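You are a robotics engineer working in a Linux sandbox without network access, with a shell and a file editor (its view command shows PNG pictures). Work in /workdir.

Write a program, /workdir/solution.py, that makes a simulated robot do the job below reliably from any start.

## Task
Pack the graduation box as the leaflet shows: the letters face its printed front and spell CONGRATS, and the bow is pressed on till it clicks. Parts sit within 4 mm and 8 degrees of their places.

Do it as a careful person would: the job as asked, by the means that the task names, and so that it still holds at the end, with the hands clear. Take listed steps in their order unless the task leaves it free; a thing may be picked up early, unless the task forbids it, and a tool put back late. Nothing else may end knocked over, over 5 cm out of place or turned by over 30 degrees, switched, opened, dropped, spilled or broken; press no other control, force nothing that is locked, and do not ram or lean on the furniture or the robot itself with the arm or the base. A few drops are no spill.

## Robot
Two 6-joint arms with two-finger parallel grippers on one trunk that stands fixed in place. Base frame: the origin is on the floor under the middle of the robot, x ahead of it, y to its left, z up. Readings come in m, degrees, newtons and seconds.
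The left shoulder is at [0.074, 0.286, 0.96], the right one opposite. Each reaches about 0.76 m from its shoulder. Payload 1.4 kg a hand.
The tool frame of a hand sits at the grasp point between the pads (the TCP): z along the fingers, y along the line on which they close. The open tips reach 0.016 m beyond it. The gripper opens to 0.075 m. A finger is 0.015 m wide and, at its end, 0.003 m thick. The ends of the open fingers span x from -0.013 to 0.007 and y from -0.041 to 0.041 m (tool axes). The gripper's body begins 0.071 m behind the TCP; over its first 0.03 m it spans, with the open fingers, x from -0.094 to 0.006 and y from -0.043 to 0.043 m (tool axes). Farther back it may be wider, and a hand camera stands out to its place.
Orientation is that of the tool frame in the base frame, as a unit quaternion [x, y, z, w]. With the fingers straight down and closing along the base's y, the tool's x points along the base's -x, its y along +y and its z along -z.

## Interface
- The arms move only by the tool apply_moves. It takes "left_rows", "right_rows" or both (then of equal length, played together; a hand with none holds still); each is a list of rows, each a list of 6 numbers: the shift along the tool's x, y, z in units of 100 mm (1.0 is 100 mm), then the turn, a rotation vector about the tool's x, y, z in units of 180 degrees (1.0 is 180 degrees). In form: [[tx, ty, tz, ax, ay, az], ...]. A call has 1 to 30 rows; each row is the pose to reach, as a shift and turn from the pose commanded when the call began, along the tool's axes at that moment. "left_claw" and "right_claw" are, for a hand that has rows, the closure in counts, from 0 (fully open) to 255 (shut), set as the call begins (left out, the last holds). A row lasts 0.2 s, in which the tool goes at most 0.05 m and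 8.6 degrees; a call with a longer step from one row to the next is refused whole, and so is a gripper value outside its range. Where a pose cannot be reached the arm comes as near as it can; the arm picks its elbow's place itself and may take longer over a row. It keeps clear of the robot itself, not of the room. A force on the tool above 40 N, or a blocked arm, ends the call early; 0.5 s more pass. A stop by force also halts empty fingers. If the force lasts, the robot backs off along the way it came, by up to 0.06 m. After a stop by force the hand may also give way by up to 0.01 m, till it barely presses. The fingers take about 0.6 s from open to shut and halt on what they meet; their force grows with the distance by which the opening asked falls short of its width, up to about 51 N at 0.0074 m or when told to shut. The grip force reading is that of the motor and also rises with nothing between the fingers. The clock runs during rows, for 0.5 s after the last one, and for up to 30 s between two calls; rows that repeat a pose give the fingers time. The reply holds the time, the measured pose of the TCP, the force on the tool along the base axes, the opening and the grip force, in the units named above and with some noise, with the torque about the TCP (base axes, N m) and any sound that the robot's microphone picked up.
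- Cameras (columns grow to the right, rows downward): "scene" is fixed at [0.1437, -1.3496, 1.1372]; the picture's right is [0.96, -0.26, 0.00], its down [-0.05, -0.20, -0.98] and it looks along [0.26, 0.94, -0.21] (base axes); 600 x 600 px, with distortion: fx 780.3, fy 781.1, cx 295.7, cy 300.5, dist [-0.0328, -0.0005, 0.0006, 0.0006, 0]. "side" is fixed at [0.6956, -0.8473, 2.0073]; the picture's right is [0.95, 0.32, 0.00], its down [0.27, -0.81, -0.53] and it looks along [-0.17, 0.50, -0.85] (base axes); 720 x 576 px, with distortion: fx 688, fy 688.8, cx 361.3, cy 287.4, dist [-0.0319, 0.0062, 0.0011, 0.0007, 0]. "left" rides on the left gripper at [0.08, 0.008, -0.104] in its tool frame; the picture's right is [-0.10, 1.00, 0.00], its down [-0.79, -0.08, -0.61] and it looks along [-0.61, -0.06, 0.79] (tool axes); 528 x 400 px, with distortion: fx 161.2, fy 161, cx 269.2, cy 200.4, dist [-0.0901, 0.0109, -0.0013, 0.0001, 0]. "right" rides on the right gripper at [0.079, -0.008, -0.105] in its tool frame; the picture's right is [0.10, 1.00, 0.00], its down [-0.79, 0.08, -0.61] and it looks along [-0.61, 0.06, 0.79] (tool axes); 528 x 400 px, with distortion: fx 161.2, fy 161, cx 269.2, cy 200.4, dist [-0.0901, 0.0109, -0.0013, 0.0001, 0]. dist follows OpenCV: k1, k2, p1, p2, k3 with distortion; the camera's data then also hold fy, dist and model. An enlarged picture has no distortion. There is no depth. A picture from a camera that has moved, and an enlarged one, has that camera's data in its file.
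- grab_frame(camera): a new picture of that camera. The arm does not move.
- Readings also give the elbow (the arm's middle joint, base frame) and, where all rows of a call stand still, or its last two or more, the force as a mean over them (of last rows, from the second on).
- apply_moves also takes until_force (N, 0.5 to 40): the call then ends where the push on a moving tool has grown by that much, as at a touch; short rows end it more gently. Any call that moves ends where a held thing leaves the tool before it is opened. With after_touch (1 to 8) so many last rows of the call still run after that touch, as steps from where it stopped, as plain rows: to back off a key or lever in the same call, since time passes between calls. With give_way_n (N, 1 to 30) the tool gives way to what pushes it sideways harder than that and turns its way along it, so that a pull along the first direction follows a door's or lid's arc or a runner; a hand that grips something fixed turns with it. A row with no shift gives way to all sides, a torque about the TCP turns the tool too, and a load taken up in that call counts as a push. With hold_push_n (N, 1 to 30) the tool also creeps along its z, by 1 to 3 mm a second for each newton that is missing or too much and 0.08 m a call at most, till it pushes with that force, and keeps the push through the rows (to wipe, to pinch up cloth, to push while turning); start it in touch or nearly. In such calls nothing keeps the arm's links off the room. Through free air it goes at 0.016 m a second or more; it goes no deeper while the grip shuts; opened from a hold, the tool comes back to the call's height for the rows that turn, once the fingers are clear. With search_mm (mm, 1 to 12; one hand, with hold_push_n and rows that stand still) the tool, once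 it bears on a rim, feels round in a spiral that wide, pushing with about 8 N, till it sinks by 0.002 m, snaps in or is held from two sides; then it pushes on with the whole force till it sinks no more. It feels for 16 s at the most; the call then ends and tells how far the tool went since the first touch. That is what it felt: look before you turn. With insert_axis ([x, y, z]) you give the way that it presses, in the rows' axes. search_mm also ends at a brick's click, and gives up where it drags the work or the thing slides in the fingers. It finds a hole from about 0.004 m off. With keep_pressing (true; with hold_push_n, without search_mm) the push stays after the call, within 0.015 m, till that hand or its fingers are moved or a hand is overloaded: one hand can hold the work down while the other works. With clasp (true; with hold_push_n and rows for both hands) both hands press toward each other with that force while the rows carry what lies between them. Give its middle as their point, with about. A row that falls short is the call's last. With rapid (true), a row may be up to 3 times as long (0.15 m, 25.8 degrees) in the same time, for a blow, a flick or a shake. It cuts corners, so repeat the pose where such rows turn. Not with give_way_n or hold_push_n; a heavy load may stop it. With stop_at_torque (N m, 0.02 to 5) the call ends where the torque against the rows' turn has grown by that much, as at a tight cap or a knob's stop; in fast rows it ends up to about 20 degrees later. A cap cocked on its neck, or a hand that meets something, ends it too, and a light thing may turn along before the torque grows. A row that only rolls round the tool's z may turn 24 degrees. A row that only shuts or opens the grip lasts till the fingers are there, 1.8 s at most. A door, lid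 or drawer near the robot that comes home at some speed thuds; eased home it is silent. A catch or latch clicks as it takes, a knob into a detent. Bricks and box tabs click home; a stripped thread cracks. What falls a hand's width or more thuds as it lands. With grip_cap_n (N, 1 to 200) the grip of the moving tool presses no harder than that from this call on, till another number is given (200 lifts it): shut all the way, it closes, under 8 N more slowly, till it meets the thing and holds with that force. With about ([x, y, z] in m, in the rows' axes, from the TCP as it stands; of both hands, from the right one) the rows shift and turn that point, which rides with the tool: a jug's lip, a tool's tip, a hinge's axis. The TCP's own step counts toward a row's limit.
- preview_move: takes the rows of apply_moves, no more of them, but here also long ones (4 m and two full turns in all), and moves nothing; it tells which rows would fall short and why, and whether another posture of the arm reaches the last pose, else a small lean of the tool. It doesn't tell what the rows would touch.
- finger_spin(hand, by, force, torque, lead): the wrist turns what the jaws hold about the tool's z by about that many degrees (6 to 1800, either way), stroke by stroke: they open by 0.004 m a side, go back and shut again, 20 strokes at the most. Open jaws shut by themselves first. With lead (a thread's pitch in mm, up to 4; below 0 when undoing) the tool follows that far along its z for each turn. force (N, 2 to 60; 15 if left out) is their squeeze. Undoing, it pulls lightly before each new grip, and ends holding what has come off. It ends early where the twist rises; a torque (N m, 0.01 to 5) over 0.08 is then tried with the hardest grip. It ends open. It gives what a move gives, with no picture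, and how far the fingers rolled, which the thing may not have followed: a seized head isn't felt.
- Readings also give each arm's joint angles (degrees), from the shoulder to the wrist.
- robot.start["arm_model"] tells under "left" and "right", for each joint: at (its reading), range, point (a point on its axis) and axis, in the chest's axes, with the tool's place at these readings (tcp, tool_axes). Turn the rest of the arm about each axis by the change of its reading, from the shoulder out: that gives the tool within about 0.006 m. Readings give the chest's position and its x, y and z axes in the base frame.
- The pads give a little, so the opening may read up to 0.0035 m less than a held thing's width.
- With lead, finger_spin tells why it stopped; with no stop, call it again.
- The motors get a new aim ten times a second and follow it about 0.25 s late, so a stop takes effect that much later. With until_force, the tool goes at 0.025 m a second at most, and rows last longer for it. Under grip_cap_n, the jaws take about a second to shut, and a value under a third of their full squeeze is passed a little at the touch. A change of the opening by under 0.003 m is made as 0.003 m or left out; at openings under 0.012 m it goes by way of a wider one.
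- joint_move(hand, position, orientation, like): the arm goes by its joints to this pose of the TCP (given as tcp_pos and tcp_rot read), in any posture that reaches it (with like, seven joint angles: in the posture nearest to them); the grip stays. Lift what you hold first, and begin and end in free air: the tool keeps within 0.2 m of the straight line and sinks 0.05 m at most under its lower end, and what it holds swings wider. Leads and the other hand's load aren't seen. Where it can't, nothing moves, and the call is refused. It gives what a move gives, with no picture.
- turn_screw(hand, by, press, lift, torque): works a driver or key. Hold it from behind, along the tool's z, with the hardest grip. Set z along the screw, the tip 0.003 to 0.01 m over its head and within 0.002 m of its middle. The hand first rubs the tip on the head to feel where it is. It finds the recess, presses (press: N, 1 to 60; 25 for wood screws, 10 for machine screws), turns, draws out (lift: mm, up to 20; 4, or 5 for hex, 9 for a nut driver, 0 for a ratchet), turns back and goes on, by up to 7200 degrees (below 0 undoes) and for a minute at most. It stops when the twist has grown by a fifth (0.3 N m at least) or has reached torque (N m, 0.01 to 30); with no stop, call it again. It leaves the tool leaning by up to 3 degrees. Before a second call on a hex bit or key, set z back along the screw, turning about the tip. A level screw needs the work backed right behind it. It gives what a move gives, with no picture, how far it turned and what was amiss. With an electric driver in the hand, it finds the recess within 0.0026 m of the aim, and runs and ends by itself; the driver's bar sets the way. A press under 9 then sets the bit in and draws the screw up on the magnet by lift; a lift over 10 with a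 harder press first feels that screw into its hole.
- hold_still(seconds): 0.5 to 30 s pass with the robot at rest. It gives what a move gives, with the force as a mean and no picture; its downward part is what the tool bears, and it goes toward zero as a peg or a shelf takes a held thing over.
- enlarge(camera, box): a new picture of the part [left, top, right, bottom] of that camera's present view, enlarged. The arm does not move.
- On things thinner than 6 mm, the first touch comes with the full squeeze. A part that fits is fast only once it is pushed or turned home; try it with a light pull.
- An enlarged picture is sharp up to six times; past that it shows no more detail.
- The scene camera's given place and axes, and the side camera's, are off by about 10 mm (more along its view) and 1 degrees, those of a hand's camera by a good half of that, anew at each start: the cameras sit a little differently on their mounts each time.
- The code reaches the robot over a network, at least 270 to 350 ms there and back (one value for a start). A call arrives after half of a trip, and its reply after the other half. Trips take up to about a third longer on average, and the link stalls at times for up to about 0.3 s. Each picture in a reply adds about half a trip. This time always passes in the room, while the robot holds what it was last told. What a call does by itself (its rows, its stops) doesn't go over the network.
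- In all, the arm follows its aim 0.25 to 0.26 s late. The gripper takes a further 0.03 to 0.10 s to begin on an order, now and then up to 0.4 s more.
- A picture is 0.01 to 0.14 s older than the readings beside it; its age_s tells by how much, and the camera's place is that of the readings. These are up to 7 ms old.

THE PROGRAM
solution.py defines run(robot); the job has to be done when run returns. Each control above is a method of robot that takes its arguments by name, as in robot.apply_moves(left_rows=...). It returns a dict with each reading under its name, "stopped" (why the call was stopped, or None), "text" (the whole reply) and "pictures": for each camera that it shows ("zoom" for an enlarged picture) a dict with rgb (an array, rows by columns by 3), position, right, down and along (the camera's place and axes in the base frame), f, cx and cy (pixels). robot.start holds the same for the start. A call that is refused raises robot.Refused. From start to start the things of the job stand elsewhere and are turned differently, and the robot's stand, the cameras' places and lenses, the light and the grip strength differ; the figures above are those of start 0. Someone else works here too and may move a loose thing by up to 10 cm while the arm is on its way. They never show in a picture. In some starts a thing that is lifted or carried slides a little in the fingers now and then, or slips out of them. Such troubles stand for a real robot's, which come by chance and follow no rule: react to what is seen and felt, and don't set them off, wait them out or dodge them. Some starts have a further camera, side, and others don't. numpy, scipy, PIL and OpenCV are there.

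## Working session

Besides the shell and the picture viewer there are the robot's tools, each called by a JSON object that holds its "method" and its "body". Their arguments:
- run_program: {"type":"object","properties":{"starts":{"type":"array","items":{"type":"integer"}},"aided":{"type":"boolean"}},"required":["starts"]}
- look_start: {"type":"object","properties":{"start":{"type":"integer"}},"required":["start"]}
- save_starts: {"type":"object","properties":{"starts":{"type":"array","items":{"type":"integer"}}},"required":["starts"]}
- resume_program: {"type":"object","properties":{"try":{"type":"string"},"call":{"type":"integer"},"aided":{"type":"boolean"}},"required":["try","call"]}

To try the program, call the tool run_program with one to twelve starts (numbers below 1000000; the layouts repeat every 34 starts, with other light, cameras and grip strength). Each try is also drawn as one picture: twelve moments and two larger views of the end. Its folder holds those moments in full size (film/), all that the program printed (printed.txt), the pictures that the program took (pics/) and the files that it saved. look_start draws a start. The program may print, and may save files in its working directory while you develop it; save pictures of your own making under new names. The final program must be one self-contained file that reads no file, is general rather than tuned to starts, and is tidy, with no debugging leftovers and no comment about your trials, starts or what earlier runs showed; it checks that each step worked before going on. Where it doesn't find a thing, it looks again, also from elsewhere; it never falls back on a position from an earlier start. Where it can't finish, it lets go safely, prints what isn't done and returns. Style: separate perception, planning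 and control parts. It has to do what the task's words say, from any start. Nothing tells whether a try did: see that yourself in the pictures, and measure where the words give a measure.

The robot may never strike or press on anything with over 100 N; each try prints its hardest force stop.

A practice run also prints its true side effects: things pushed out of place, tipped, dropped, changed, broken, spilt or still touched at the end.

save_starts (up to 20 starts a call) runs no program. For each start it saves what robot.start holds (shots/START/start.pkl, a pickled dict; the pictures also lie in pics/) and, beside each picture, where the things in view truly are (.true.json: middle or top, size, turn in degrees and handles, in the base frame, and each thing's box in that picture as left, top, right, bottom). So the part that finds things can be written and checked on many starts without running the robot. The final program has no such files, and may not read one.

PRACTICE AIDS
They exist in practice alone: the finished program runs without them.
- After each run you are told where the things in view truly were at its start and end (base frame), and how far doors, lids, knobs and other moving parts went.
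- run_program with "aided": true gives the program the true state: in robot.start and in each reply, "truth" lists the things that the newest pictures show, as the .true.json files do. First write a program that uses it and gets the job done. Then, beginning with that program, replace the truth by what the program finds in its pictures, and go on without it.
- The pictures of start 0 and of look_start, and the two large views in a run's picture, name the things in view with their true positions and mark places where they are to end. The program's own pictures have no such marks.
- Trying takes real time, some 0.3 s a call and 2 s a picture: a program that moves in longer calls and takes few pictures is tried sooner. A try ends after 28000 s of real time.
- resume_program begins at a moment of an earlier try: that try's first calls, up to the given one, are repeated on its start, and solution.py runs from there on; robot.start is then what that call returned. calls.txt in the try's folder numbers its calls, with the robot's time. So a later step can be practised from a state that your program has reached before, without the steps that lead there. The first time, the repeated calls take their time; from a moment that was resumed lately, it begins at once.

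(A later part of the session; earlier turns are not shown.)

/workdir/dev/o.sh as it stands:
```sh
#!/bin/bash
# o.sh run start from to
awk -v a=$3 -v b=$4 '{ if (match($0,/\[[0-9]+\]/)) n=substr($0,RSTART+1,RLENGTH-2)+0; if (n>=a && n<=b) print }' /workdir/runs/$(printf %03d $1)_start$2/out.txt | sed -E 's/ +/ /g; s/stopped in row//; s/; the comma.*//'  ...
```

```bash
cd /workdir/dev && (./o.sh 66 19 1322 1403 108;  ./o.sh 66 9 1400 1472 100) | grep -v "STOPPED" | sed 's/ yaw.*//; s/ cake//; s/pick //' | grep -v "^\[[0-9]*\] \(down\|hover\)"
```

```text
[1322] locate R sup 1.00 n 124 d -1.4 3.3 -0.5 | 5.2 2.1 0.1 | truth -1.4 -1.4 4.7
[1323] gripped R err 0.3 -0.2 -0.2 | -0.0 -0.1 -0.3 gap 27.6 grip 9.4 F -0.3 -0.4 0.4 J3 126
[1328] hold R sup 0.73 n 112 d -1.3 -1.5 -0.0 | -2.4 2.2 0.5 | truth 2.8 -1.6 3.9
[1329] locate box sup 0.87 n 186 d 3.2 1.7 -0.5 | -0.2 -0.0 -0.1 | truth 0.4 0.1 2.5
[1330] locate lemon sup 0.59 n 212 d -3.7 -3.3 -1.5 | -0.1 0.4 1.6 | truth 1.3 0.1 1.4
[1330] miss R max 1.7 z 20.6 20.6
[1333] hold R sup 0.94 n 112 d -18.3 -1.6 3.9 | -1.4 28.8 6.0 | truth -3.0 -1.4 4.2
[1334] locate box sup 0.91 n 175 d -0.5 0.1 -0.9 | -0.1 -0.0 -0.1 | truth -0.1 0.1 1.6
[1335] locate lemon sup 0.56 n 201 d 0.3 -0.2 0.1 | -0.1 0.7 0.1 | truth 1.2 0.1 0.5
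[1335] miss R max 16.5 z 3.8 3.8
[1339] hold R sup 0.94 n 111 d 0.5 0.2 -0.0 | 0.5 -0.7 1.7 | truth -3.6 -0.9 0.7
[1340] locate box sup 1.00 n 148 d -0.2 -0.5 0.4 | -0.1 -0.1 -0.2 | truth -0.3 -0.4 2.0
[1341] locate lemon sup 0.69 n 139 d 0.7 0.5 0.3 | -0.1 0.4 0.6 | truth 2.0 0.2 1.3
[1341] miss R max 0.7 z 0.3 0.3
[1342] seated R err 0.8 -0.2 3.1 | 0.2 -0.7 0.2 gap 27.6 grip 9.1 F -1.3 -3.3 0.9 J3 82
[1344] hold R sup 0.96 n 91 d 0.4 0.1 -0.0 | 0.2 -0.6 1.3 | truth -3.8 -1.7 0.8
[1344] locate lemon sup 0.64 n 83 d -2.0 -0.9 0.1 | -0.3 0.1 -0.4 | truth -0.1 -0.6 1.4
[1344] miss R max 3.1 z 2.9 2.9
[1345] seated R err 1.9 -0.8 5.3 | 0.1 -1.2 -0.0 gap 27.6 grip 9.5 F 1.1 1.1 0.5 J3 83
[1347] hold R sup 1.00 n 67 d 0.7 -0.2 0.0 | -0.3 -0.6 -0.1 | truth -4.1 -2.6 0.2
[1347] locate lemon sup 0.68 n 74 d -3.1 -1.7 -0.1 | -0.3 0.1 1.5 | truth 0.8 -1.3 1.8
[1347] miss R max 6.1 z 5.1 5.1
[1352] hold R sup 0.82 n 108 d 6.6 13.2 -5.1 | 22.5 -10.7 1.9 | truth 1.8 0.6 2.7
[1352] miss R max 13.5 z 51.9 51.9
[1359] locate R sup 1.00 n 121 d 0.6 0.9 0.4 | 5.8 3.1 -2.2 | truth -1.0 -1.4 4.4
[1359] result R 441.1 -76.8 -16.8
== R right tilt 44 cost 3.9 
[1363] locate R sup 1.00 n 110 d -2.9 4.2 1.3 | 5.5 5.8 -0.1 | truth -0.6 -0.8 5.3
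[1365] locate R sup 1.00 n 126 d -2.9 3.6 0.1 | 6.2 3.2 0.2 | truth -1.0 -1.0 5.1
[1369] locate R sup 1.00 n 124 d -1.7 3.4 -0.2 | 5.4 2.5 -0.4 | truth -0.9 -1.3 4.7
[1370] gripped R err 0.0 -0.1 -0.3 | 0.0 -0.1 0.2 gap 27.6 grip 11.3 F 0.3 0.2 0.2 J3 125
[1375] hold R sup 0.79 n 110 d -0.3 1.8 -0.1 | 2.3 0.2 1.7 | truth 2.8 -0.4 3.7
[1376] locate box sup 0.85 n 189 d 0.6 0.3 0.5 | -0.2 -0.0 0.2 | truth 0.3 -0.0 2.5
[1377] locate lemon sup 0.59 n 206 d 1.0 0.5 -0.5 | -0.1 0.4 -1.8 | truth 2.2 0.4 1.3
[1377] miss R max 2.4 z 19.0 19.0
[1380] hold R sup 0.98 n 114 d -21.7 -2.1 6.3 | -1.4 33.2 5.1 | truth -4.1 -2.4 4.7
[1381] locate box sup 0.85 n 186 d -0.3 -0.2 -0.4 | -0.2 -0.0 -0.0 | truth 0.0 -0.2 2.1
[1382] locate lemon sup 0.55 n 203 d -0.1 -0.1 0.1 | -0.1 0.5 0.0 | truth 1.9 0.1 1.0
[1382] miss R max 22.2 z 6.8 6.8
[1386] hold R sup 0.99 n 110 d 2.0 0.4 0.4 | 0.5 -1.9 0.9 | truth -4.3 -1.2 0.0
[1387] locate box sup 1.00 n 147 d -0.5 -0.3 -0.1 | -0.1 -0.1 -0.1 | truth -0.5 -0.5 2.0
[1388] locate lemon sup 0.65 n 81 d -0.3 0.1 0.2 | -0.1 0.2 0.3 | truth 1.2 -0.0 1.1
[1388] miss R max 6.3 z 4.5 4.5
[1392] hold R sup 0.95 n 110 d 1.7 0.4 0.2 | 0.4 -1.6 0.7 | truth -4.5 -2.0 -0.4
[1393] locate box sup 0.98 n 149 d -0.2 -0.2 0.1 | -0.1 -0.0 -0.0 | truth -0.7 -0.8 2.0
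[1394] locate lemon sup 0.70 n 87 d 0.2 -0.0 0.1 | -0.2 0.2 -0.0 | truth 1.2 -0.2 1.3
[1394] miss R max 0.6 z -1.1 -1.1
[1395] seated R err 0.9 0.2 1.7 | 0.1 -0.0 -0.2 gap 27.6 grip 11.2 F -1.7 -2.4 1.3 J3 85
[1397] hold R sup 0.93 n 85 d 1.6 0.2 0.1 | 0.3 -1.8 1.8 | truth -4.6 -1.8 -0.5
[1397] locate lemon sup 0.62 n 76 d 0.2 0.1 -0.0 | -0.1 0.0 -0.1 | truth 1.3 -0.2 1.3
[1397] miss R max 0.4 z 1.4 1.4
[1398] seated R err 2.3 -0.8 4.6 | 0.2 -0.9 -0.6 gap 27.6 grip 10.7 F -0.3 -2.8 1.2 J3 83
[1400] hold R sup 1.00 n 63 d 2.0 0.0 0.2 | -0.0 -1.9 0.1 | truth -5.2 -1.3 -1.0
[1400] locate lemon sup 0.68 n 65 d -0.8 -0.0 -0.3 | -0.2 -0.2 0.5 | truth 0.5 -0.2 1.5
[1400] miss R max 3.6 z 4.3 4.3
[1403] locate R sup 0.13 n 104 d 3.4 2.1 3.4 | 2.1 1.8 10.4 | truth -20.0 9.5 14.8
[1403] LOST R
[1403] locate T sup 0.97 n 135 d -1.5 4.3 -0.1 | 6.3 2.1 0.1
[1404] gripped T err -0.7 -0.7 0.2 | -0.1 -0.1 -0.1 gap 27.8 grip 14.5 F 0.5 -0.2 0.7 J3 106
[1409] hold T sup 0.81 n 116 d -2.2 -1.2 -0.1 | -1.8 3.4 0.6
[1410] locate lemon sup 0.73 n 216 d -2.2 1.2 3.2 | 0.1 -0.1 -0.0 | truth -2.6 -1.2 1.7
[1411] locate lemon sup 0.57 n 242 d 2.0 0.0 -2.2 | -0.2 -0.0 -0.4 | truth -0.6 -1.1 -0.5
[1411] miss T max 4.7 z 17.1 17.1
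[1414] hold T sup 0.89 n 125 d -14.3 2.7 2.3 | 4.3 23.4 0.3
[1415] locate lemon sup 0.64 n 230 d -1.9 -0.5 1.6 | -0.3 0.2 0.1 | truth -2.3 -1.5 1.2
[1416] locate lemon sup 0.58 n 226 d 2.0 -0.0 -1.6 | -0.4 0.2 -0.6 | truth -0.3 -1.5 -0.4
[1416] miss T max 14.4 z 1.6 1.6
[1420] hold T sup 0.93 n 114 d -6.7 -0.7 0.2 | -0.9 9.6 3.1
[1421] locate lemon sup 0.68 n 192 d -1.7 1.1 0.8 | 0.3 0.8 2.0 | truth -1.8 -0.6 0.4
[1422] locate lemon sup 0.65 n 193 d 1.6 0.3 -0.8 | 0.3 0.9 0.3 | truth -0.2 -0.4 -0.4
[1422] miss T max 6.1 z 0.4 0.4
[1426] hold T sup 0.87 n 112 d -5.9 -0.3 1.1 | -0.9 10.0 -2.6
[1427] locate lemon sup 0.72 n 172 d -1.3 -0.5 0.9 | 0.1 0.9 -0.5 | truth -1.5 -0.7 0.4
[1428] locate lemon sup 0.68 n 171 d 1.4 -0.0 -0.5 | 0.0 0.9 -0.1 | truth -0.1 -0.8 -0.1
[1428] miss T max 6.1 z -1.0 -1.0
[1432] hold T sup 0.84 n 112 d -0.7 0.3 -0.1 | 0.7 0.4 1.5
[1433] locate lemon sup 0.77 n 149 d -2.3 0.2 1.3 | 0.5 0.7 45.0 | truth -2.4 -0.6 1.3
[1434] locate lemon sup 0.63 n 147 d 3.2 1.0 -0.6 | 0.2 0.8 2.0 | truth 0.8 0.3 0.7
[1434] miss T max 3.8 z -2.3 -2.3
[1438] hold T sup 0.83 n 112 d 1.0 -0.1 0.0 | -0.1 -1.3 -0.9
[1439] locate lemon sup 0.71 n 153 d -3.7 -0.6 0.2 | 0.0 0.8 -1.9 | truth -2.8 -0.2 0.9
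[1440] locate lemon sup 0.65 n 148 d 2.0 0.3 -0.7 | 0.1 1.1 0.9 | truth -0.7 0.1 0.2
[1440] miss T max 5.2 z 3.2 3.2
[1444] hold T sup 0.88 n 112 d 0.4 0.3 -0.1 | 0.6 -0.6 -0.1
[1445] locate box sup 0.99 n 187 d 0.6 -0.5 0.9 | -0.0 -0.3 0.1 | truth -2.1 -1.0 0.9
[1446] locate chocolate sup 0.68 n 162 d -0.9 -2.1 -0.9 | -0.9 0.2 -1.4 | truth -0.7 -0.9 0.8
[1446] miss T max 2.1 z 18.7 18.7
[1449] hold T sup 0.87 n 112 d -0.1 -0.1 -0.1 | 0.3 -0.1 0.3
[1450] locate box sup 0.99 n 194 d -0.8 0.2 -0.7 | -0.0 -0.3 0.0 | truth -2.9 -0.8 0.3
[1451] locate chocolate sup 0.66 n 155 d 0.1 -0.2 0.3 | -0.8 0.2 -1.1 | truth -1.5 -1.0 0.5
[1451] miss T max 2.5 z -1.2 -1.2
[1455] hold T sup 0.91 n 111 d 0.2 0.1 -0.1 | 0.4 -0.4 -0.3
[1456] locate box sup 0.99 n 203 d 0.3 0.5 0.6 | 0.1 -0.3 0.0 | truth -2.7 -0.3 0.9
[1457] locate chocolate sup 0.62 n 151 d -0.0 -0.1 -0.2 | -0.7 0.2 -0.2 | truth -1.2 -0.6 1.0
[1457] miss T max 4.0 z 2.0 2.0
[1461] hold T sup 0.88 n 110 d 0.2 0.2 -0.1 | 0.7 -0.6 0.2
[1462] locate box sup 0.99 n 200 d 0.1 -0.4 -0.1 | 0.0 -0.2 -0.1 | truth -2.5 -0.7 0.8
[1463] locate chocolate sup 0.66 n 152 d 0.0 0.1 0.1 | -0.7 0.3 0.3 | truth -1.1 -0.8 0.9
[1463] miss T max 0.3 z 0.8 0.8
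[1464] seated T err -0.2 0.3 -0.5 | -0.2 -0.1 -0.3 gap 27.8 grip 13.7 F -1.0 -0.4 1.4 J3 131
[1466] hold T sup 0.98 n 86 d 0.0 0.2 -0.1 | 0.6 -0.1 0.5
[1466] locate chocolate sup 0.67 n 150 d 0.0 0.4 0.3 | -0.5 0.2 -0.2 | truth -1.1 -0.5 1.2
[1466] miss T max 0.5 z -0.6 -0.6
[1467] seated T err 1.3 0.2 2.8 | -0.2 -0.3 -0.0 gap 27.8 grip 13.5 F -0.5 -0.8 1.5 J3 131
[1469] hold T sup 0.98 n 66 d -0.1 -0.1 -0.0 | 0.0 -0.0 -0.3
[1469] locate chocolate sup 0.53 n 89 d 1.6 1.7 -0.3 | -0.2 0.3 2.3 | truth 0.5 2.1 1.0
[1469] miss T max 1.2 z 3.1 3.1
[1472] locate T sup 0.14 n 108 d 0.2 -1.1 3.7 | -0.1 0.1 1.2
[1472] LOST T
```

```bash
cd /workdir && wc -l src/*.py && cat src/10_geometry.py src/20_robot.py src/25_shapes.py
```

```text
   164 src/10_geometry.py
   136 src/20_robot.py
   404 src/25_shapes.py
   338 src/30_vision.py
   107 src/40_calibration.py
   295 src/45_survey.py
    63 src/50_planning.py
   370 src/55_moves.py
   173 src/60_control.py
   274 src/65_hand.py
   248 src/70_job.py
    10 src/90_run.py
  2582 total
"""Packs the graduation cake box: insert, cakes, letter picks, lid and bow."""
import contextlib
import itertools
from dataclasses import dataclass, replace

import cv2
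import numpy as np
from scipy.optimize import least_squares, linear_sum_assignment
from scipy.spatial import ConvexHull
from scipy.spatial.transform import Rotation

MM = 0.001
DEG = np.pi / 180
X, Y, Z = range(3)


class Trouble(Exception):
    """A step did not work as planned."""


class Stopped(Trouble):
    """The robot has ended a move early."""


class Lost(Trouble):
    """A thing is not where it was thought to be."""

    def __init__(self, thing):
        super().__init__(f"the {thing.name} is not where it was")
        self.thing = thing


class Unseen(Lost):
    """A picture does not show a thing where it was thought to be."""


# ======================================================================================
# Geometry. Poses are 4 x 4 matrices, or stacks of them.
# ======================================================================================

def turn(axis, angle):
    angle = np.asarray(angle, float)
    pose = np.zeros(angle.shape + (4, 4)) + np.eye(4)
    i, j = (axis + 1) % 3, (axis + 2) % 3
    pose[..., i, i] = pose[..., j, j] = np.cos(angle)
    pose[..., j, i], pose[..., i, j] = np.sin(angle), -np.sin(angle)
    return pose


def shift(x=0.0, y=0.0, z=0.0):
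    offset = np.stack(np.broadcast_arrays(x, y, z), -1)
    pose = np.zeros(offset.shape[:-1] + (4, 4)) + np.eye(4)
    pose[..., :3, 3] = offset
    return pose


def upright(x, y, z, yaw=0.0):
    return shift(x, y, z) @ turn(Z, yaw)


def inverse(pose):
    return np.linalg.inv(pose)


def screw(twist):
    """The pose of a shift (first three numbers) and a rotation vector (last three)."""
    twist = np.asarray(twist, float)
    pose = shift(twist[..., 0], twist[..., 1], twist[..., 2])
    pose[..., :3, :3] = Rotation.from_rotvec(twist[..., 3:]).as_matrix()
    return pose


def unscrew(pose):
    return np.concatenate([pose[..., :3, 3], Rotation.from_matrix(pose[..., :3, :3]).as_rotvec()], -1)


def carry(pose, points):
    """Points of a frame, given in the frame that the pose refers to."""
    points = np.asarray(points, float)
    if points.ndim == 1:
        return pose[..., :3, :3] @ points + pose[..., :3, 3]
    return points @ np.swapaxes(pose[..., :3, :3], -1, -2) + pose[..., None, :3, 3]


def origin(pose):
    return pose[..., :3, 3]


def heading(pose):
    return np.arctan2(pose[..., 1, 0] - pose[..., 0, 1], pose[..., 0, 0] + pose[..., 1, 1])


def lean(pose):
    return np.arccos(np.clip(pose[..., 2, 2], -1, 1))


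def has_fallen(pose):
    return lean(pose) > 40 * DEG


def alike(pose, other):
    """The pose, turned half round if that makes it face more like the other."""
    return pose @ turn(Z, np.pi * round((heading(other) - heading(pose)) / np.pi))


def wrap(angle, period=2 * np.pi):
    return (angle + period / 2) % period - period / 2


def length(vectors):
    return np.linalg.norm(vectors, axis=-1)


def unit_length(vectors):
    return vectors / length(vectors)[..., None]


def apart(a, b):
    """Horizontal distance of two poses."""
    return length(origin(a)[..., :2] - origin(b)[..., :2])


def ramp(value, low, high):
    return np.clip((value - low) / (high - low), 0, 1)


def rectangle(half_x, half_y, z, per_side=1):
    corners = np.array([[1, 1], [-1, 1], [-1, -1], [1, -1], [1, 1]]) * [half_x, half_y]
    flat = np.concatenate([np.linspace(a, b, per_side, endpoint=False) for a, b in zip(corners, corners[1:])])
    return np.c_[flat, np.full(len(flat), z)]


def circle(radius, z, x=0.0, y=0.0, count=24):
    angle = np.arange(count) * 2 * np.pi / count
    return np.c_[x + radius * np.cos(angle), y + radius * np.sin(angle), np.full(count, z)]


def lattice(*axes):
    """All combinations of the given values, one to a row."""
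    return np.stack(np.meshgrid(*axes, indexing="ij"), -1).reshape(-1, len(axes))


def attitudes(spins):
    """Turns that point the z axis all round the sphere, each with these spins about it."""
    return np.array([turn(Z, yaw) @ turn(X, tilt) @ turn(Z, spin) for tilt in np.arange(0, 181, 30) * DEG for spin in spins
                     for yaw in np.linspace(0, 2 * np.pi, 1 + int(13.5 * np.sin(tilt)), endpoint=False)])


def part_above(solid, heights):
    """The part of a convex solid that lies above a plane, given the heights of its corners over that plane."""
    above, below = lattice(np.flatnonzero(heights > 0), np.flatnonzero(heights <= 0)).T
    shares = heights[above] / (heights[above] - heights[below])
    return np.r_[solid[heights > 0], solid[above] + shares[:, None] * (solid[below] - solid[above])]


def planes_of(solid):
    return np.unique(np.round(ConvexHull(solid).equations, 6), axis=0)


def pierce(planes, start, ends, margin=1.5 * MM):
    """Whether each line from the start to an end passes through the convex solid with these planes."""
    slope = (ends - start) @ planes[:, :3].T + 1e-12
    crossing = (margin - planes[:, :3] @ start - planes[:, 3]) / slope
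    return np.where(slope < 0, crossing, 0).max(1, initial=0) < np.where(slope > 0, crossing, 1).min(1, initial=1)


# ======================================================================================
# The robot's model
# ======================================================================================

JOINT_LOW = np.array([-140, -70, 24, -83, 8, -112]) * DEG
JOINT_HIGH = np.array([140, 112, 165, 85, 172, 112]) * DEG
UPPER_ARM, FOREARM, FOREARM_OFFSET, WRIST_LINK = 0.264, 0.245, 0.06, 0.074
SHOULDER_OUT = 0.02
FLANGE_TO_TCP = np.array([0.044, 0.0, 0.1663])
FULL_GAP, FARTHEST = 0.075, 0.83
PAD, TIP = np.array([[-2.5, 0, 9.5], [6, 0, 16]]) * MM
CAMERA, CAMERA_RADIUS = np.array([0.09, 0, -0.12]), 0.016

# Sections of a finger in the tool frame (mm): z, x of its back, x of its front, inner y, outer y.
FINGER = np.array([[16, 6, -5, 0, 2.8], [14, 6, -7.3, 0, 3.2], [8, 6, -12.5, 0, 4.25], [0, 6, -19.5, 0.1, 5.7],
                   [-10, 6, -28.4, 0.8, 7.35], [-25, 6.4, -41.5, 1.7, 13.3], [-42, 6.4, -59.2, 2.9, 20.6]]) * MM


def finger_solids(gap):
    """Both fingers as convex pieces."""
    solids = []
    for side in (1, -1):
        sections = [lattice([back, front], side * (gap / 2 + np.array([inner, outer])), [z])
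                    for z, back, front, inner, outer in FINGER]
        solids += [np.r_[a, b] for a, b in zip(sections, sections[1:])]
    return solids


def hand_balls(gap):
    """The fingers without their very tips, the gripper's body and the camera, as centres and radii."""
    fingers = [lattice(np.linspace(back, front, 3), np.array([-1, 1]) * (gap / 2 + outer), [z])
               for z, back, front, _, outer in FINGER[2:]]
    centres = np.concatenate(fingers + [lattice([0.006, -0.044, -0.094], [-0.043, 0, 0.043], [-0.065, -0.1]),
                                        CAMERA + lattice([0], [-0.008, 0.008], [0])])
    return centres, np.r_[np.zeros(len(centres) - 2), CAMERA_RADIUS, CAMERA_RADIUS]


def tool_pose(point, azimuth, tilt):
    """The hand with level jaws and its fingers swung from straight down towards the azimuth."""
    point = np.asarray(point, float)
    return upright(point[..., 0], point[..., 1], point[..., 2], azimuth) @ turn(Y, np.pi - np.asarray(tilt))


def gravity_load(joints):
    """Torque of the arm's own weight on the shoulder and the elbow."""
    forearm = joints[..., 1] + joints[..., 2]
    elbow = 1.48 * np.sin(forearm + joints[..., 3]) + 4.76 * np.sin(forearm) - 1.34 * np.cos(forearm)
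    return np.stack([elbow + 8.0 * np.sin(joints[..., 1]), elbow], -1)


class Kinematics:
    """One arm: its nominal chain, which the readings follow, and the errors found by calibration."""

    MOST_DRIFT = 0.15
    PLAY_WIDTH = np.array([0.25, 3, 3, 1.5, 0.7, 0.7]) * DEG
    BACKLASH = np.array([0.18, 0.22, 0.06, 0.08, 0.18, 0.08]) * DEG

    def __init__(self, side, chest):
        self.sign = 1 if side == "right" else -1
        self.base = np.asarray(chest) + [0.06, -0.3 * self.sign, 0.0]
        self.offsets = np.zeros(6)
        self.flex = np.zeros(2)
        self.drift = np.zeros(6)
        self.backlash = self.BACKLASH
        self.stance = np.eye(4)
        self.mount = np.eye(4)
        self.camera_in_hand = np.eye(4)

    def forward(self, joints):
        q = np.moveaxis(np.asarray(joints), -1, 0)
        return (shift(*self.base) @ turn(Z, self.sign * q[0]) @ shift(SHOULDER_OUT) @ turn(Y, q[1])
                @ shift(z=UPPER_ARM) @ turn(Y, q[2]) @ shift(-FOREARM_OFFSET, 0, FOREARM) @ turn(Y, q[3])
                @ shift(z=WRIST_LINK) @ turn(X, self.sign * (q[4] - np.pi / 2)) @ turn(Z, self.sign * q[5])
                @ shift(*FLANGE_TO_TCP))

    def backward(self, pose):
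        wrist = carry(pose, -FLANGE_TO_TCP) - self.base
        azimuth = np.arctan2(wrist[..., 1], wrist[..., 0])
        local = turn(Z, -azimuth) @ pose
        pitch = np.arctan2(local[..., 0, 2], local[..., 2, 2]) % (2 * np.pi)
        swing = -np.arcsin(np.clip(local[..., 1, 2], -1, 1))
        roll = np.arctan2(local[..., 1, 0], local[..., 1, 1])
        out = length(wrist[..., :2]) - SHOULDER_OUT - WRIST_LINK * np.sin(pitch)
        up = wrist[..., 2] - WRIST_LINK * np.cos(pitch)
        lower = np.hypot(FOREARM_OFFSET, FOREARM)
        bend = np.arccos(np.clip((out ** 2 + up ** 2 - UPPER_ARM ** 2 - lower ** 2) / (2 * UPPER_ARM * lower), -1, 1))
        shoulder = np.arctan2(out, up) - np.arctan2(lower * np.sin(bend), UPPER_ARM + lower * np.cos(bend))
        elbow = bend + np.arctan2(FOREARM_OFFSET, FOREARM)
        return np.stack([self.sign * azimuth, shoulder, elbow, pitch - shoulder - elbow,
                         np.pi / 2 + self.sign * swing, self.sign * roll], -1)

    def play(self, lag):
        """How far the links trail the motors, for the lag of the motors behind their commands."""
        return -self.backlash * np.tanh(lag / self.PLAY_WIDTH)

    def error(self, joints):
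        """True minus read joint angles: offsets, sag, and a drift of the hand that the joints make up to a limit."""
        small, pose = 1e-4, self.forward(joints)
        pose[..., :3, :3] = Rotation.from_rotvec(small * self.drift[3:]).as_matrix() @ pose[..., :3, :3]
        pose[..., :3, 3] += small * self.drift[:3]
        drift = wrap(self.backward(pose) - joints) / small
        error = self.offsets + drift / np.maximum(1, np.abs(drift).max(-1, keepdims=True) / self.MOST_DRIFT)
        error[..., 1:3] += self.flex * gravity_load(joints)
        return error

    def camera(self, joints):
        return self.stance @ self.forward(joints + self.error(joints)) @ self.mount

    def hand(self, joints):
        """Where the fingers truly are at these joint angles."""
        return self.camera(joints) @ inverse(self.camera_in_hand)

    def joints(self, hand, rounds=8):
        """The joint angles that put the fingers there; outside the limits if it is out of reach."""
        true = self.backward(inverse(self.stance) @ hand @ (self.camera_in_hand @ inverse(self.mount)))
        joints = true - self.offsets
        for _ in range(rounds):
            joints = true - self.error(np.clip(joints, JOINT_LOW, JOINT_HIGH))
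        joints[..., 2] = np.where(true[..., 2] < JOINT_LOW[2] - 3 * DEG, true[..., 2], joints[..., 2])
        return joints

    def margin(self, hand):
        """Angle to the nearest joint limit; negative out of reach."""
        joints = self.joints(hand, 2)
        return np.minimum(joints - JOINT_LOW, JOINT_HIGH - joints).min(-1)

    def azimuth(self, point):
        return np.arctan2(point[..., 1] - self.base[1], point[..., 0] - self.base[0])

    def jacobian(self, joints, point):
        """Motion of a point of the hand, and turn of the hand, for each joint (base axes)."""
        step = 1e-4
        here, there = self.hand(joints), self.hand(joints + step * np.eye(6))
        return np.c_[carry(there, point) - carry(here, point), unscrew(there @ inverse(here))[:, 3:]].T / step


# ======================================================================================
# The parts. Sizes are in mm for the full-size kit; all of them follow one measured scale.
# A part's frame stands on its foot, with x along its long side. The box is printed on -y.
# ======================================================================================

# As the leaflet shows them: the back row, then the front row, each from the left.
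SLOTS = [(x, y) for y in (33.76, -33.76) for x in (-92.4, -30.8, 30.8, 92.4)]
FLAVOURS = ["chocolate", "lemon", "red velvet", "lemon", "lemon", "red velvet", "lemon", "chocolate"]
LETTERS = "CONGRATS"
CRUMBS = {"chocolate": (0.2, 0.16, 0.14), "lemon": (0.93, 0.65, 0.3), "red velvet": (0.45, 0.16, 0.17)}
LETTER_HUES = np.array([358, 26, 50, 114, 178, 219, 268, 336]) * DEG


def total(rgb):
    return rgb.sum(-1) + 0.05


def saturation(rgb):
    return (rgb.max(-1) - rgb.min(-1)) / total(rgb)


def hue(rgb):
    return np.arctan2(np.sqrt(3) * (rgb[..., 1] - rgb[..., 2]), 2 * rgb[..., 0] - rgb[..., 1] - rgb[..., 2])


def vivid(rgb):
    """Strong colours, and weaker ones that are no shade of wood."""
    cool = np.maximum(rgb[..., 2] - rgb[..., 1], rgb[..., 1] - rgb[..., 0]) / total(rgb)
    weak = ramp(saturation(rgb), 0.07, 0.13) * ramp(cool, 0.02, 0.06)
    return np.maximum(ramp(saturation(rgb), 0.3, 0.42), weak) * ramp(total(rgb), 0.4, 0.7)


COLOURS = {
    "navy": lambda c: ramp((c[..., 2] - c[..., 0]) / total(c), 0.06, 0.16),
    "gold": lambda c: ramp((np.minimum(c[..., 0], 1.3 * c[..., 1]) - c[..., 2]) / total(c), 0.06, 0.18),
    "filled box": lambda c: np.max([COLOURS["navy"](c), COLOURS["gold"](c), ramp(total(c), 0.7, 0.45)], 0),
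    "not table": lambda c: np.maximum(ramp((c[..., 0] - c[..., 2]) / total(c), 0.04, 0.12), ramp(total(c), 1.7, 1.2)),
    "table": lambda c: ramp(total(c), 1.8, 2.3) * ramp(saturation(c), 0.08, 0.04),
    "crumb": lambda c: -0.8 * np.log(c[..., 2] + 0.04),
    "blue": lambda c: c[..., 2],
    "dark": lambda c: -np.log(total(c)),
    "ink": lambda c: -0.7 * np.log(c[..., 0] + 0.05),
    "red share": lambda c: c[..., 0] / total(c),
    "vivid": vivid,
    "any": lambda c: 2.5 * np.log(c + 0.06),
    "ribbon": lambda c: 6 * (np.minimum(c[..., 0], 1.3 * c[..., 1]) - c[..., 2]).clip(0) / total(c),
    "finger": lambda c: ramp(total(c) / 3, 0.65, 0.45) * ramp(saturation(c), 0.2, 0.1),
}


def block(half_x, half_y, low, high, per_side=1):
    return np.r_[rectangle(half_x, half_y, low, per_side), rectangle(half_x, half_y, high, per_side)]


def lathe(*profile):
    return np.concatenate([circle(radius, z) for radius, z in profile])
< truncated lines 373-422 >
...es that hide what is behind them."""
        return self.build()

    def hides(self, camera, points):
        return np.any([np.zeros(len(points), bool)] + [pierce(planes, camera, points) for planes in self.screens], 0)

    def pattern(self, x, y):
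        """Where the plan colour is and where it is not, seen from above."""
        radius = np.hypot(x, y)
        return radius < 18, (radius > 29) & (radius < 35)

    def contour(self, view, pose):
        """Points of its edges, their normals in the picture, and the colour that ends there."""
        return [(*silhouette(view, pose, self.solids), self.colour)]

    def levelled(self, pose):
        """The upright pose that leaves the pivot where it is."""
        height = self.pivot * self.unit
        return upright(*carry(pose, [0, 0, height]), heading(pose)) @ shift(z=-height)

    def from_plan(self, views, pose):
        """The pose that a match of its pattern stands for."""
        return pose

    def settle(self, views, pose, reach):
        """A first guess that is near enough for the fit of the edges."""
        return pose


class Fingers(Shape):
    is_hand = True

    def contour(self, view, pose):
        points, normals = silhouette(view, pose, finger_solids(view.gap))
        tips = points[:, 2] > -0.04
        return [(points[tips], normals[tips], "finger")]


class Box(Shape):
    colour = plan_colour = "navy"
    plan_height, least_support = 12, 0.62
    FLOOR, LEDGE = 3.7, 6
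    symmetry, grip = 1, Grip(lattice([-131.6, 131.6], [-30, 0, 30], [-90 * DEG, 90 * DEG], [0]), 16, 8, 3, 14)
    COLUMNS = [(0, 0, 139, 79.3, 0, FLOOR), (131.6, 0, 1.5, 73.5, 0, 23.6), (-131.6, 0, 1.5, 73.5, 0, 23.6),
               (0, 72, 133, 1.5, 0, 23.6), (0, -72, 133, 1.5, 0, 23.6)]

    def build(self):
        return [block(139, 79.3, 0, 3.7, 6), np.r_[block(133.1, 73.5, 3.7, 19.6, 6), rectangle(131.1, 71.5, 23.6, 6)]]

    def opaque(self):
        return [block(half_x, half_y, 0, top) + [x, y, 0] for x, y, half_x, half_y, _, top in self.COLUMNS[1:]]

    def pattern(self, x, y):
        edge = np.maximum(np.abs(x) - 133, np.abs(y) - 73)
        return (edge > -14) & (edge < -2), (edge > 14) & (edge < 26)

    def fill(self):
        """With the insert in it, only a thin dark rim of its own colour is left to see and to hold."""
        self.colour, self.grip = "filled box", replace(self.grip, height=21, floor=18, slack=7)

    def veil(self):
        """Through the lid its colour is washed out, and glare may hide parts of it."""
        self.colour, self.least_support, self.usable_support = "dark", 0.2, 0.9

    def print_seen(self, views, pose):
        """How plainly the lettering shows on the wall at -y."""
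        band = lattice(np.arange(-120, 121, 2), [-73.5], [9, 11, 13, 15])
        views = [view for view in views if self.faces(view, pose, band[len(band) // 2], [0, -1, 0]) > 0.3]
        lettered, blank = band[np.abs(band[:, 0]) < 60], band[np.abs(band[:, 0]) > 90]
        return [contrast([view], "red share", lettered * self.unit, blank * self.unit, pose) for view in views]

    def faces(self, view, pose, point, normal):
        ray = carry(inverse(pose), origin(view.pose)) - point * self.unit
        return ray @ normal / length(ray)


class Insert(Shape):
    colour = plan_colour = "gold"
    plan_height, least_support, snug = 12, 0.58, True
    grip = Grip([(0, 0, 0, 0), (0, 0, 90 * DEG, 0)], 26, 16, 19, 14, slack=14)
    COLUMNS = [(0, 0, 129, 69.45, 0, 12.7), (0, 0, 13.5, 5.6, 0, 34)]

    def build(self):
        legs = [np.r_[lattice([-129, 129], [side * 69.45, side * 67], [10.4]), lattice([-124.3, 124.3], [side * 65.1], [0])]
                for side in (1, -1)]
        return [block(129, 69.45, 10.4, 12.7, 6), block(13.5, 5.6, 12.7, 34)] + legs

    def hides(self, camera, points):
        rays = points - camera
        crossings = (camera + rays * (11.5 * self.unit - camera[2]) / rays[:, 2:])[:, None, :2] / self.unit
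        through_hole = (length(crossings - SLOTS).min(1) < 17) & (unit_length(rays)[:, 2] < -0.3)
        return super().hides(camera, points) & ~through_hole

    def pattern(self, x, y):
        hole = np.min([np.hypot(x - a, y - b) for a, b in SLOTS], 0)
        edge = np.maximum(np.abs(x) - 129, np.abs(y) - 69.45)
        return (edge < -3) & (hole > 25), (hole < 16) | (edge > 6) & (edge < 14)

    def contour(self, view, pose):
        inward = -np.tile(circle(1, 0, count=16), (len(SLOTS), 1))
        rims = (np.repeat(np.c_[SLOTS, np.full(len(SLOTS), 12.7)], 16, 0) - 22 * inward) * self.unit
        rays = unit_length(carry(inverse(pose), origin(view.pose)) - rims)
        rims[np.sum(rays * inward, 1) > 0, 2] = 10.4 * self.unit
        normals, steep = picture_normals(view, pose, rims, np.cross(inward, [0, 0, 1]), inward), rays[:, 2] > 0.3
        return super().contour(view, pose) + [(rims[steep], normals[steep], self.colour)]


class Cake(Shape):
    colour, plan_colour = "crumb", "not table"
    plan_height, plan_yaws, least_score, least_support = 30, [0.0], 0.25, 0.35
    COLUMNS = [(0, 0, 0, 0, 22.5, 31), (0, 0, 0, 0, 18, 37), (0, 0, 0, 0, 11, 40)]
    # It is held best by its flat sides, where the lines of icing end.
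    symmetry, grip = 24, Grip([(0, 0, 0, 0), (-5, 0, 0, 3), (-9, 0, 0, 6)], 24, 15, 43.7, 200, squash=1, turn_costs=(0, 5, 5))
    patch = 21, 29
    most_lean, is_springy = 6 * DEG, True
    LEAST_ICING, HOLE_FLOOR, HOLE_DEPTH = 0.15, 20, 20
    DOME = np.array([[21.7, 20.5], [22.4, 23.8], [22.1, 29.6], [17.1, 36.9], [9, 39]])
    SPOKE, SPOKE_RADIUS = np.array([[6.1, 39.8], [12.2, 38.7], [17.3, 36.3], [21.4, 30.8]]), 1.4

    def build(self):
        return [lathe(*self.DOME), lathe((19, 0), self.DOME[0])]

    def spokes(self, offset=0.0, radii=(9, 12, 15.5, 18.5)):
        """Points on the eight lines of icing, or that angle beside them."""
        profile = np.c_[radii, np.zeros(len(radii)), np.interp(radii, *self.SPOKE.T)]
        return carry(turn(Z, np.arange(8) * np.pi / 4 + offset), profile).reshape(-1, 3) * self.unit

    def icing(self, views, poses):
        return contrast(views, "blue", self.spokes(), self.spokes(np.pi / 8), poses)

    def settle(self, views, pose, reach=12 * MM):
        return climb(lambda poses: self.icing(views, poses), pose, reach, 1.5 * MM, 22.5 * DEG, 7.5 * DEG)

    def contour(self, view, pose):
        radii = np.linspace(*self.SPOKE[[0, -1], 0], 8)
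        points = self.spokes(radii=radii)
        along = unit_length(self.spokes(radii=radii + 0.1 * np.sign(radii.mean() - radii)) - points)
        camera = carry(inverse(pose), origin(view.pose))
        rays = unit_length(camera - points)
        facing = np.sum(unit_length(points - [0, 0, 12 * self.unit]) * rays, 1) > 0.45
        across, is_end = unit_length(np.cross(along, rays)), np.resize(np.isin(radii, radii[[0, -1]]), len(points))
        (dome, cup), from_above = self.solids, camera[2] > self.DOME[0, 1] * self.unit
        edges = [(*silhouette(view, pose, [dome], [] if from_above else [cup]), self.colour)]
        if unit_length(camera)[2] < 0.75:
            edges.append((*silhouette(view, pose, [cup], [dome] if from_above else []), "any"))
        for side in (1, -1):
            rim = points + side * self.SPOKE_RADIUS * self.unit * across * np.where(is_end, 0.3, 1)[:, None]
            normals = np.where(is_end[:, None], picture_normals(view, pose, rim, across, along),
                               picture_normals(view, pose, rim, along, -side * across))
            edges.append((rim[facing], normals[facing], self.colour))
        return edges


class Bow(Shape):
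    colour, plan_colour = "ribbon", "not table"
    plan_height, plan_yaws, least_score, least_support = 27, [0.0], 0.25, 0.4
    symmetry, grip = 24, Grip([(0, 0, 0, 0)], 20, 6, 47.2, 4)
    is_springy, patch = True, (21, 22)
    COLUMNS = [(0, 0, 0, 0, 24.5, 33)]
    LOOP = np.array([[2, 22], [14.3, 21.2], [19.9, 22.8], [23.8, 24.9], [24.9, 26.9], [23.1, 28.3], [18.7, 28.6], [12.9, 27.8]])
    LOOPS = turn(Z, np.arange(9) * 40 * DEG)

    def build(self):
        loop = np.r_[np.insert(self.LOOP, 1, -4, 1), np.insert(self.LOOP, 1, 4, 1)]
        return [lathe((16.8, 0), (16.8, 22)), *carry(self.LOOPS, loop), lathe((10, 22), (16, 31), (15, 33))]

    def contour(self, view, pose):
        return [(*silhouette(view, pose, self.solids[:-1], self.solids[-1:]), self.colour)]

    def settle(self, views, pose, reach=12 * MM):
        tips = carry(self.LOOPS, lattice([20, 23], [-2.5, 2.5], [27])).reshape(-1, 3) * self.unit
        gaps = carry(self.LOOPS, [[21, 7.6, 26], [24, 8.7, 26], [28, -2, 26], [28, 2, 26]]).reshape(-1, 3) * self.unit
        return climb(lambda poses: contrast(views, self.colour, tips, gaps, poses), pose, reach, 1.5 * MM, 20 * DEG, 8 * DEG)


class Rack(Shape):
    plan_colour, plan_height, least_score = "vivid", 43, 0.45
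    COLUMNS = [(0, 0, 102, 43, 0, 20)]
    HOLES, FLOOR = lattice([-76.5, -25.5, 25.5, 76.5], [-27.5, 27.5]), 5

    def build(self):
        return [block(102, 43, 0, 20)]

    def pattern(self, x, y):
        along, across = np.abs(np.abs(np.abs(x) - 51) - 25.5), np.abs(np.abs(y) - 27.5)
        return (along < 9) & (across < 4.5), (along > 20) & (along < 32) & (across < 8) | (np.abs(y) < 5) & (np.abs(x) < 90)


class BareRack(Rack):
    """The rack as it is known when picks are missing from it."""

    colour = plan_colour = "not table"
    plan_height = 12

    def pattern(self, x, y):
        edge = np.maximum(np.abs(x) - 102, np.abs(y) - 43)
        return (edge > -14) & (edge < -2), (edge > 14) & (edge < 26)


class Pick(Shape):
    MIDDLE, STROKE = 38.5, 2.3
    HALF_WAY, wobble, pivot, tolerance = 26.5 / MIDDLE, 3 * DEG, MIDDLE, 1.4 * MM
    patch, finding_support, spins = (14.5, MIDDLE), 0.6, np.arange(0, 180, 45) * DEG
    jaw_axes = np.array([(x, 0, z) for x, z, _ in circle(1, 0) if abs(z) < 0.9] + [(0, 1, 0), (0, -1, 0)])
    grip, sure_support = Grip([(0, 0, 90 * DEG, 0)], MIDDLE, 0, 29, 12, slack=8, deeper=4), 0.9
    COLUMNS = [(0, 0, 14.5, 4, 0, 46), (0, 0, 9, 4, 0, 53)]
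    # The discs with dark letters have the colours of the cakes and the insert, so their outline is not enough.
    DARK_LETTERS = {"O": circle(1, 0)[np.arange(-1, 24), :2] * [6, 8.1],
                    "N": np.concatenate([np.linspace(a, b, 9, endpoint=False) for a, b in
                                         itertools.pairwise(lattice([-5.45, 5.45], [-8.2, 8.2]))])}

    def __init__(self, scale, tint, letter):
        super().__init__(scale, tint)
        self.letter, self.colour = letter, tint

    def build(self):
        disc = lathe((13.5, -4), (14.5, -3), (14.5, 3), (13.5, 4))
        return [disc[:, [0, 2, 1]] + [0, 0, self.MIDDLE], lathe((0.8, 0), (2.1, 2), (2.1, 24))]

    def contour(self, view, pose):
        disc, stick = self.solids
        edges = [(*silhouette(view, pose, [disc]), self.colour), (*silhouette(view, pose, [stick], [disc]), "any")]
        ray = carry(inverse(pose), origin(view.pose)) - disc.mean(0)
        facing = unit_length(ray)[1]
        stroke = self.STROKE * self.unit * view.focal / length(ray)
        if self.letter in self.DARK_LETTERS and abs(facing) > 0.3 and stroke > 4.5:
            line = np.insert(self.DARK_LETTERS[self.letter], 1, -4.2, 1) + [0, 0, self.MIDDLE]
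            line = carry(turn(Z, np.pi * (facing > 0)), line * self.unit)
            along = unit_length(np.diff(line, axis=0))
            for side in (1, -1):
                across = np.cross(along, [0, side, 0])
                rim = (line[1:] + line[:-1]) / 2 + across * self.STROKE / 2 * self.unit
                edges.append((rim, picture_normals(view, pose, rim, along, across), "ink"))
        return edges


class Lid(Shape):
    colour, plan_colour = "ribbon", "gold"
    plan_height = TOP = 78
    HALF, snug = (138, 78.4), True
    RIBBON, TAIL = 8, 20
    grip = Grip(lattice([0], [0], np.arange(0, 180, 10) * DEG, [0]), TOP + 9, TOP + 1, 21.2, 20, slack=12, weight=1.1)
    COLUMNS = [(0, 0, *HALF, 0, TOP), (0, 0, 0, 0, 10.6, TOP + 16)]

    def build(self):
        return [block(*self.HALF, 0, self.TOP, 6), lathe((10.6, self.TOP), (10.6, self.TOP + 16))]

    def opaque(self):
        return [block(self.RIBBON, self.HALF[1], self.TOP - 1, self.TOP)]

    def pattern(self, x, y):
        x, y = np.abs(x), np.abs(y)
        return (x < 5) & (y < 75), (x > 12) & (x < 24) & (y < 75) | (x < 8) & (y > 84) & (y < 96)

    def from_plan(self, views, pose):
        """Seen lengthways, the ribbon's tails look like more of its top, so the match may lie anywhere along it."""
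        def points(heights, shares):
            half = np.r_[lattice([-4, 4], self.HALF[1:], heights), lattice([-4, 4], np.array(shares) * self.HALF[1], [self.TOP])]
            return np.r_[half, half * [1, -1, 1]] * self.unit

        marked = points([24, 32, 44, 64], [0.5, 0.8, 0.95])
        blank = np.r_[points([16, 8, -4], [1.06, 1.2, 1.5]), marked * [3.2, 1, 1]]
        x, y, yaw = lattice(np.arange(-12, 13, 2) * MM, np.arange(-90, 91, 3) * MM, np.arange(-10, 11, 2) * DEG).T
        poses, views = pose @ upright(x, y, 0, yaw), best_views(views, carry(pose, marked.mean(0)), 0.05, 2)
        return poses[np.argmax(contrast(views, "gold", marked, blank, poses))] if views else pose

    def contour(self, view, pose):
        width, across, camera = self.RIBBON, self.HALF[1], carry(inverse(pose), origin(view.pose))
        pieces = [(lattice([-width, width], [side * across], [self.TAIL, self.TOP]) * self.unit, Y, 0.25) for side in (1, -1)]
        pieces.append((rectangle(width, across, self.TOP) * self.unit, Z, 0.12))
        facing = [piece for piece, normal, least in pieces if abs(unit_length(camera - piece.mean(0))[normal]) > least]
        points, normals = silhouette(view, pose, facing)
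        clear = ~pierce(planes_of(self.solids[1]), camera, points)
        return [(points[clear], normals[clear], self.colour)]


class Stand(Shape):
    """The plate that carries the arms, from the robot's chest."""

    COLUMNS = [(0, 0, 163, 413, 0, -97)]

    def build(self):
        return [block(160, 410, -140, -100)]


class Leaflet(Shape):
    """A card that leans back; it is known by the two pictures at its foot."""

    LEAN, berth, least_score = 35 * DEG, 30 * MM, 0.5
    COLUMNS = [(0, 100 + 0.35 * low, 222, 100 - 0.35 * low, 0, high)
               for low, high in itertools.pairwise([0, 15, 35, 60, 90, 130, 180, 270])]

    def pictures(self, views, poses):
        printed = np.r_[lattice(np.linspace(48, 154, 6), [0], [15, 34, 54, 73]), lattice([-130, -100, -70], [0], [32, 46])]
        blank = np.r_[lattice([-185, -168, -30, 20, 36, 167, 185], [0], [20, 45, 70]), lattice([-120, 50, 100, 150], [0], [-10, 3]),
                      lattice([110, 130, 150], [0], [85]), lattice([-130, -115], [0], [16])]
        return contrast(views, "not table", printed * self.unit, blank * self.unit, poses @ turn(X, -self.LEAN))
```

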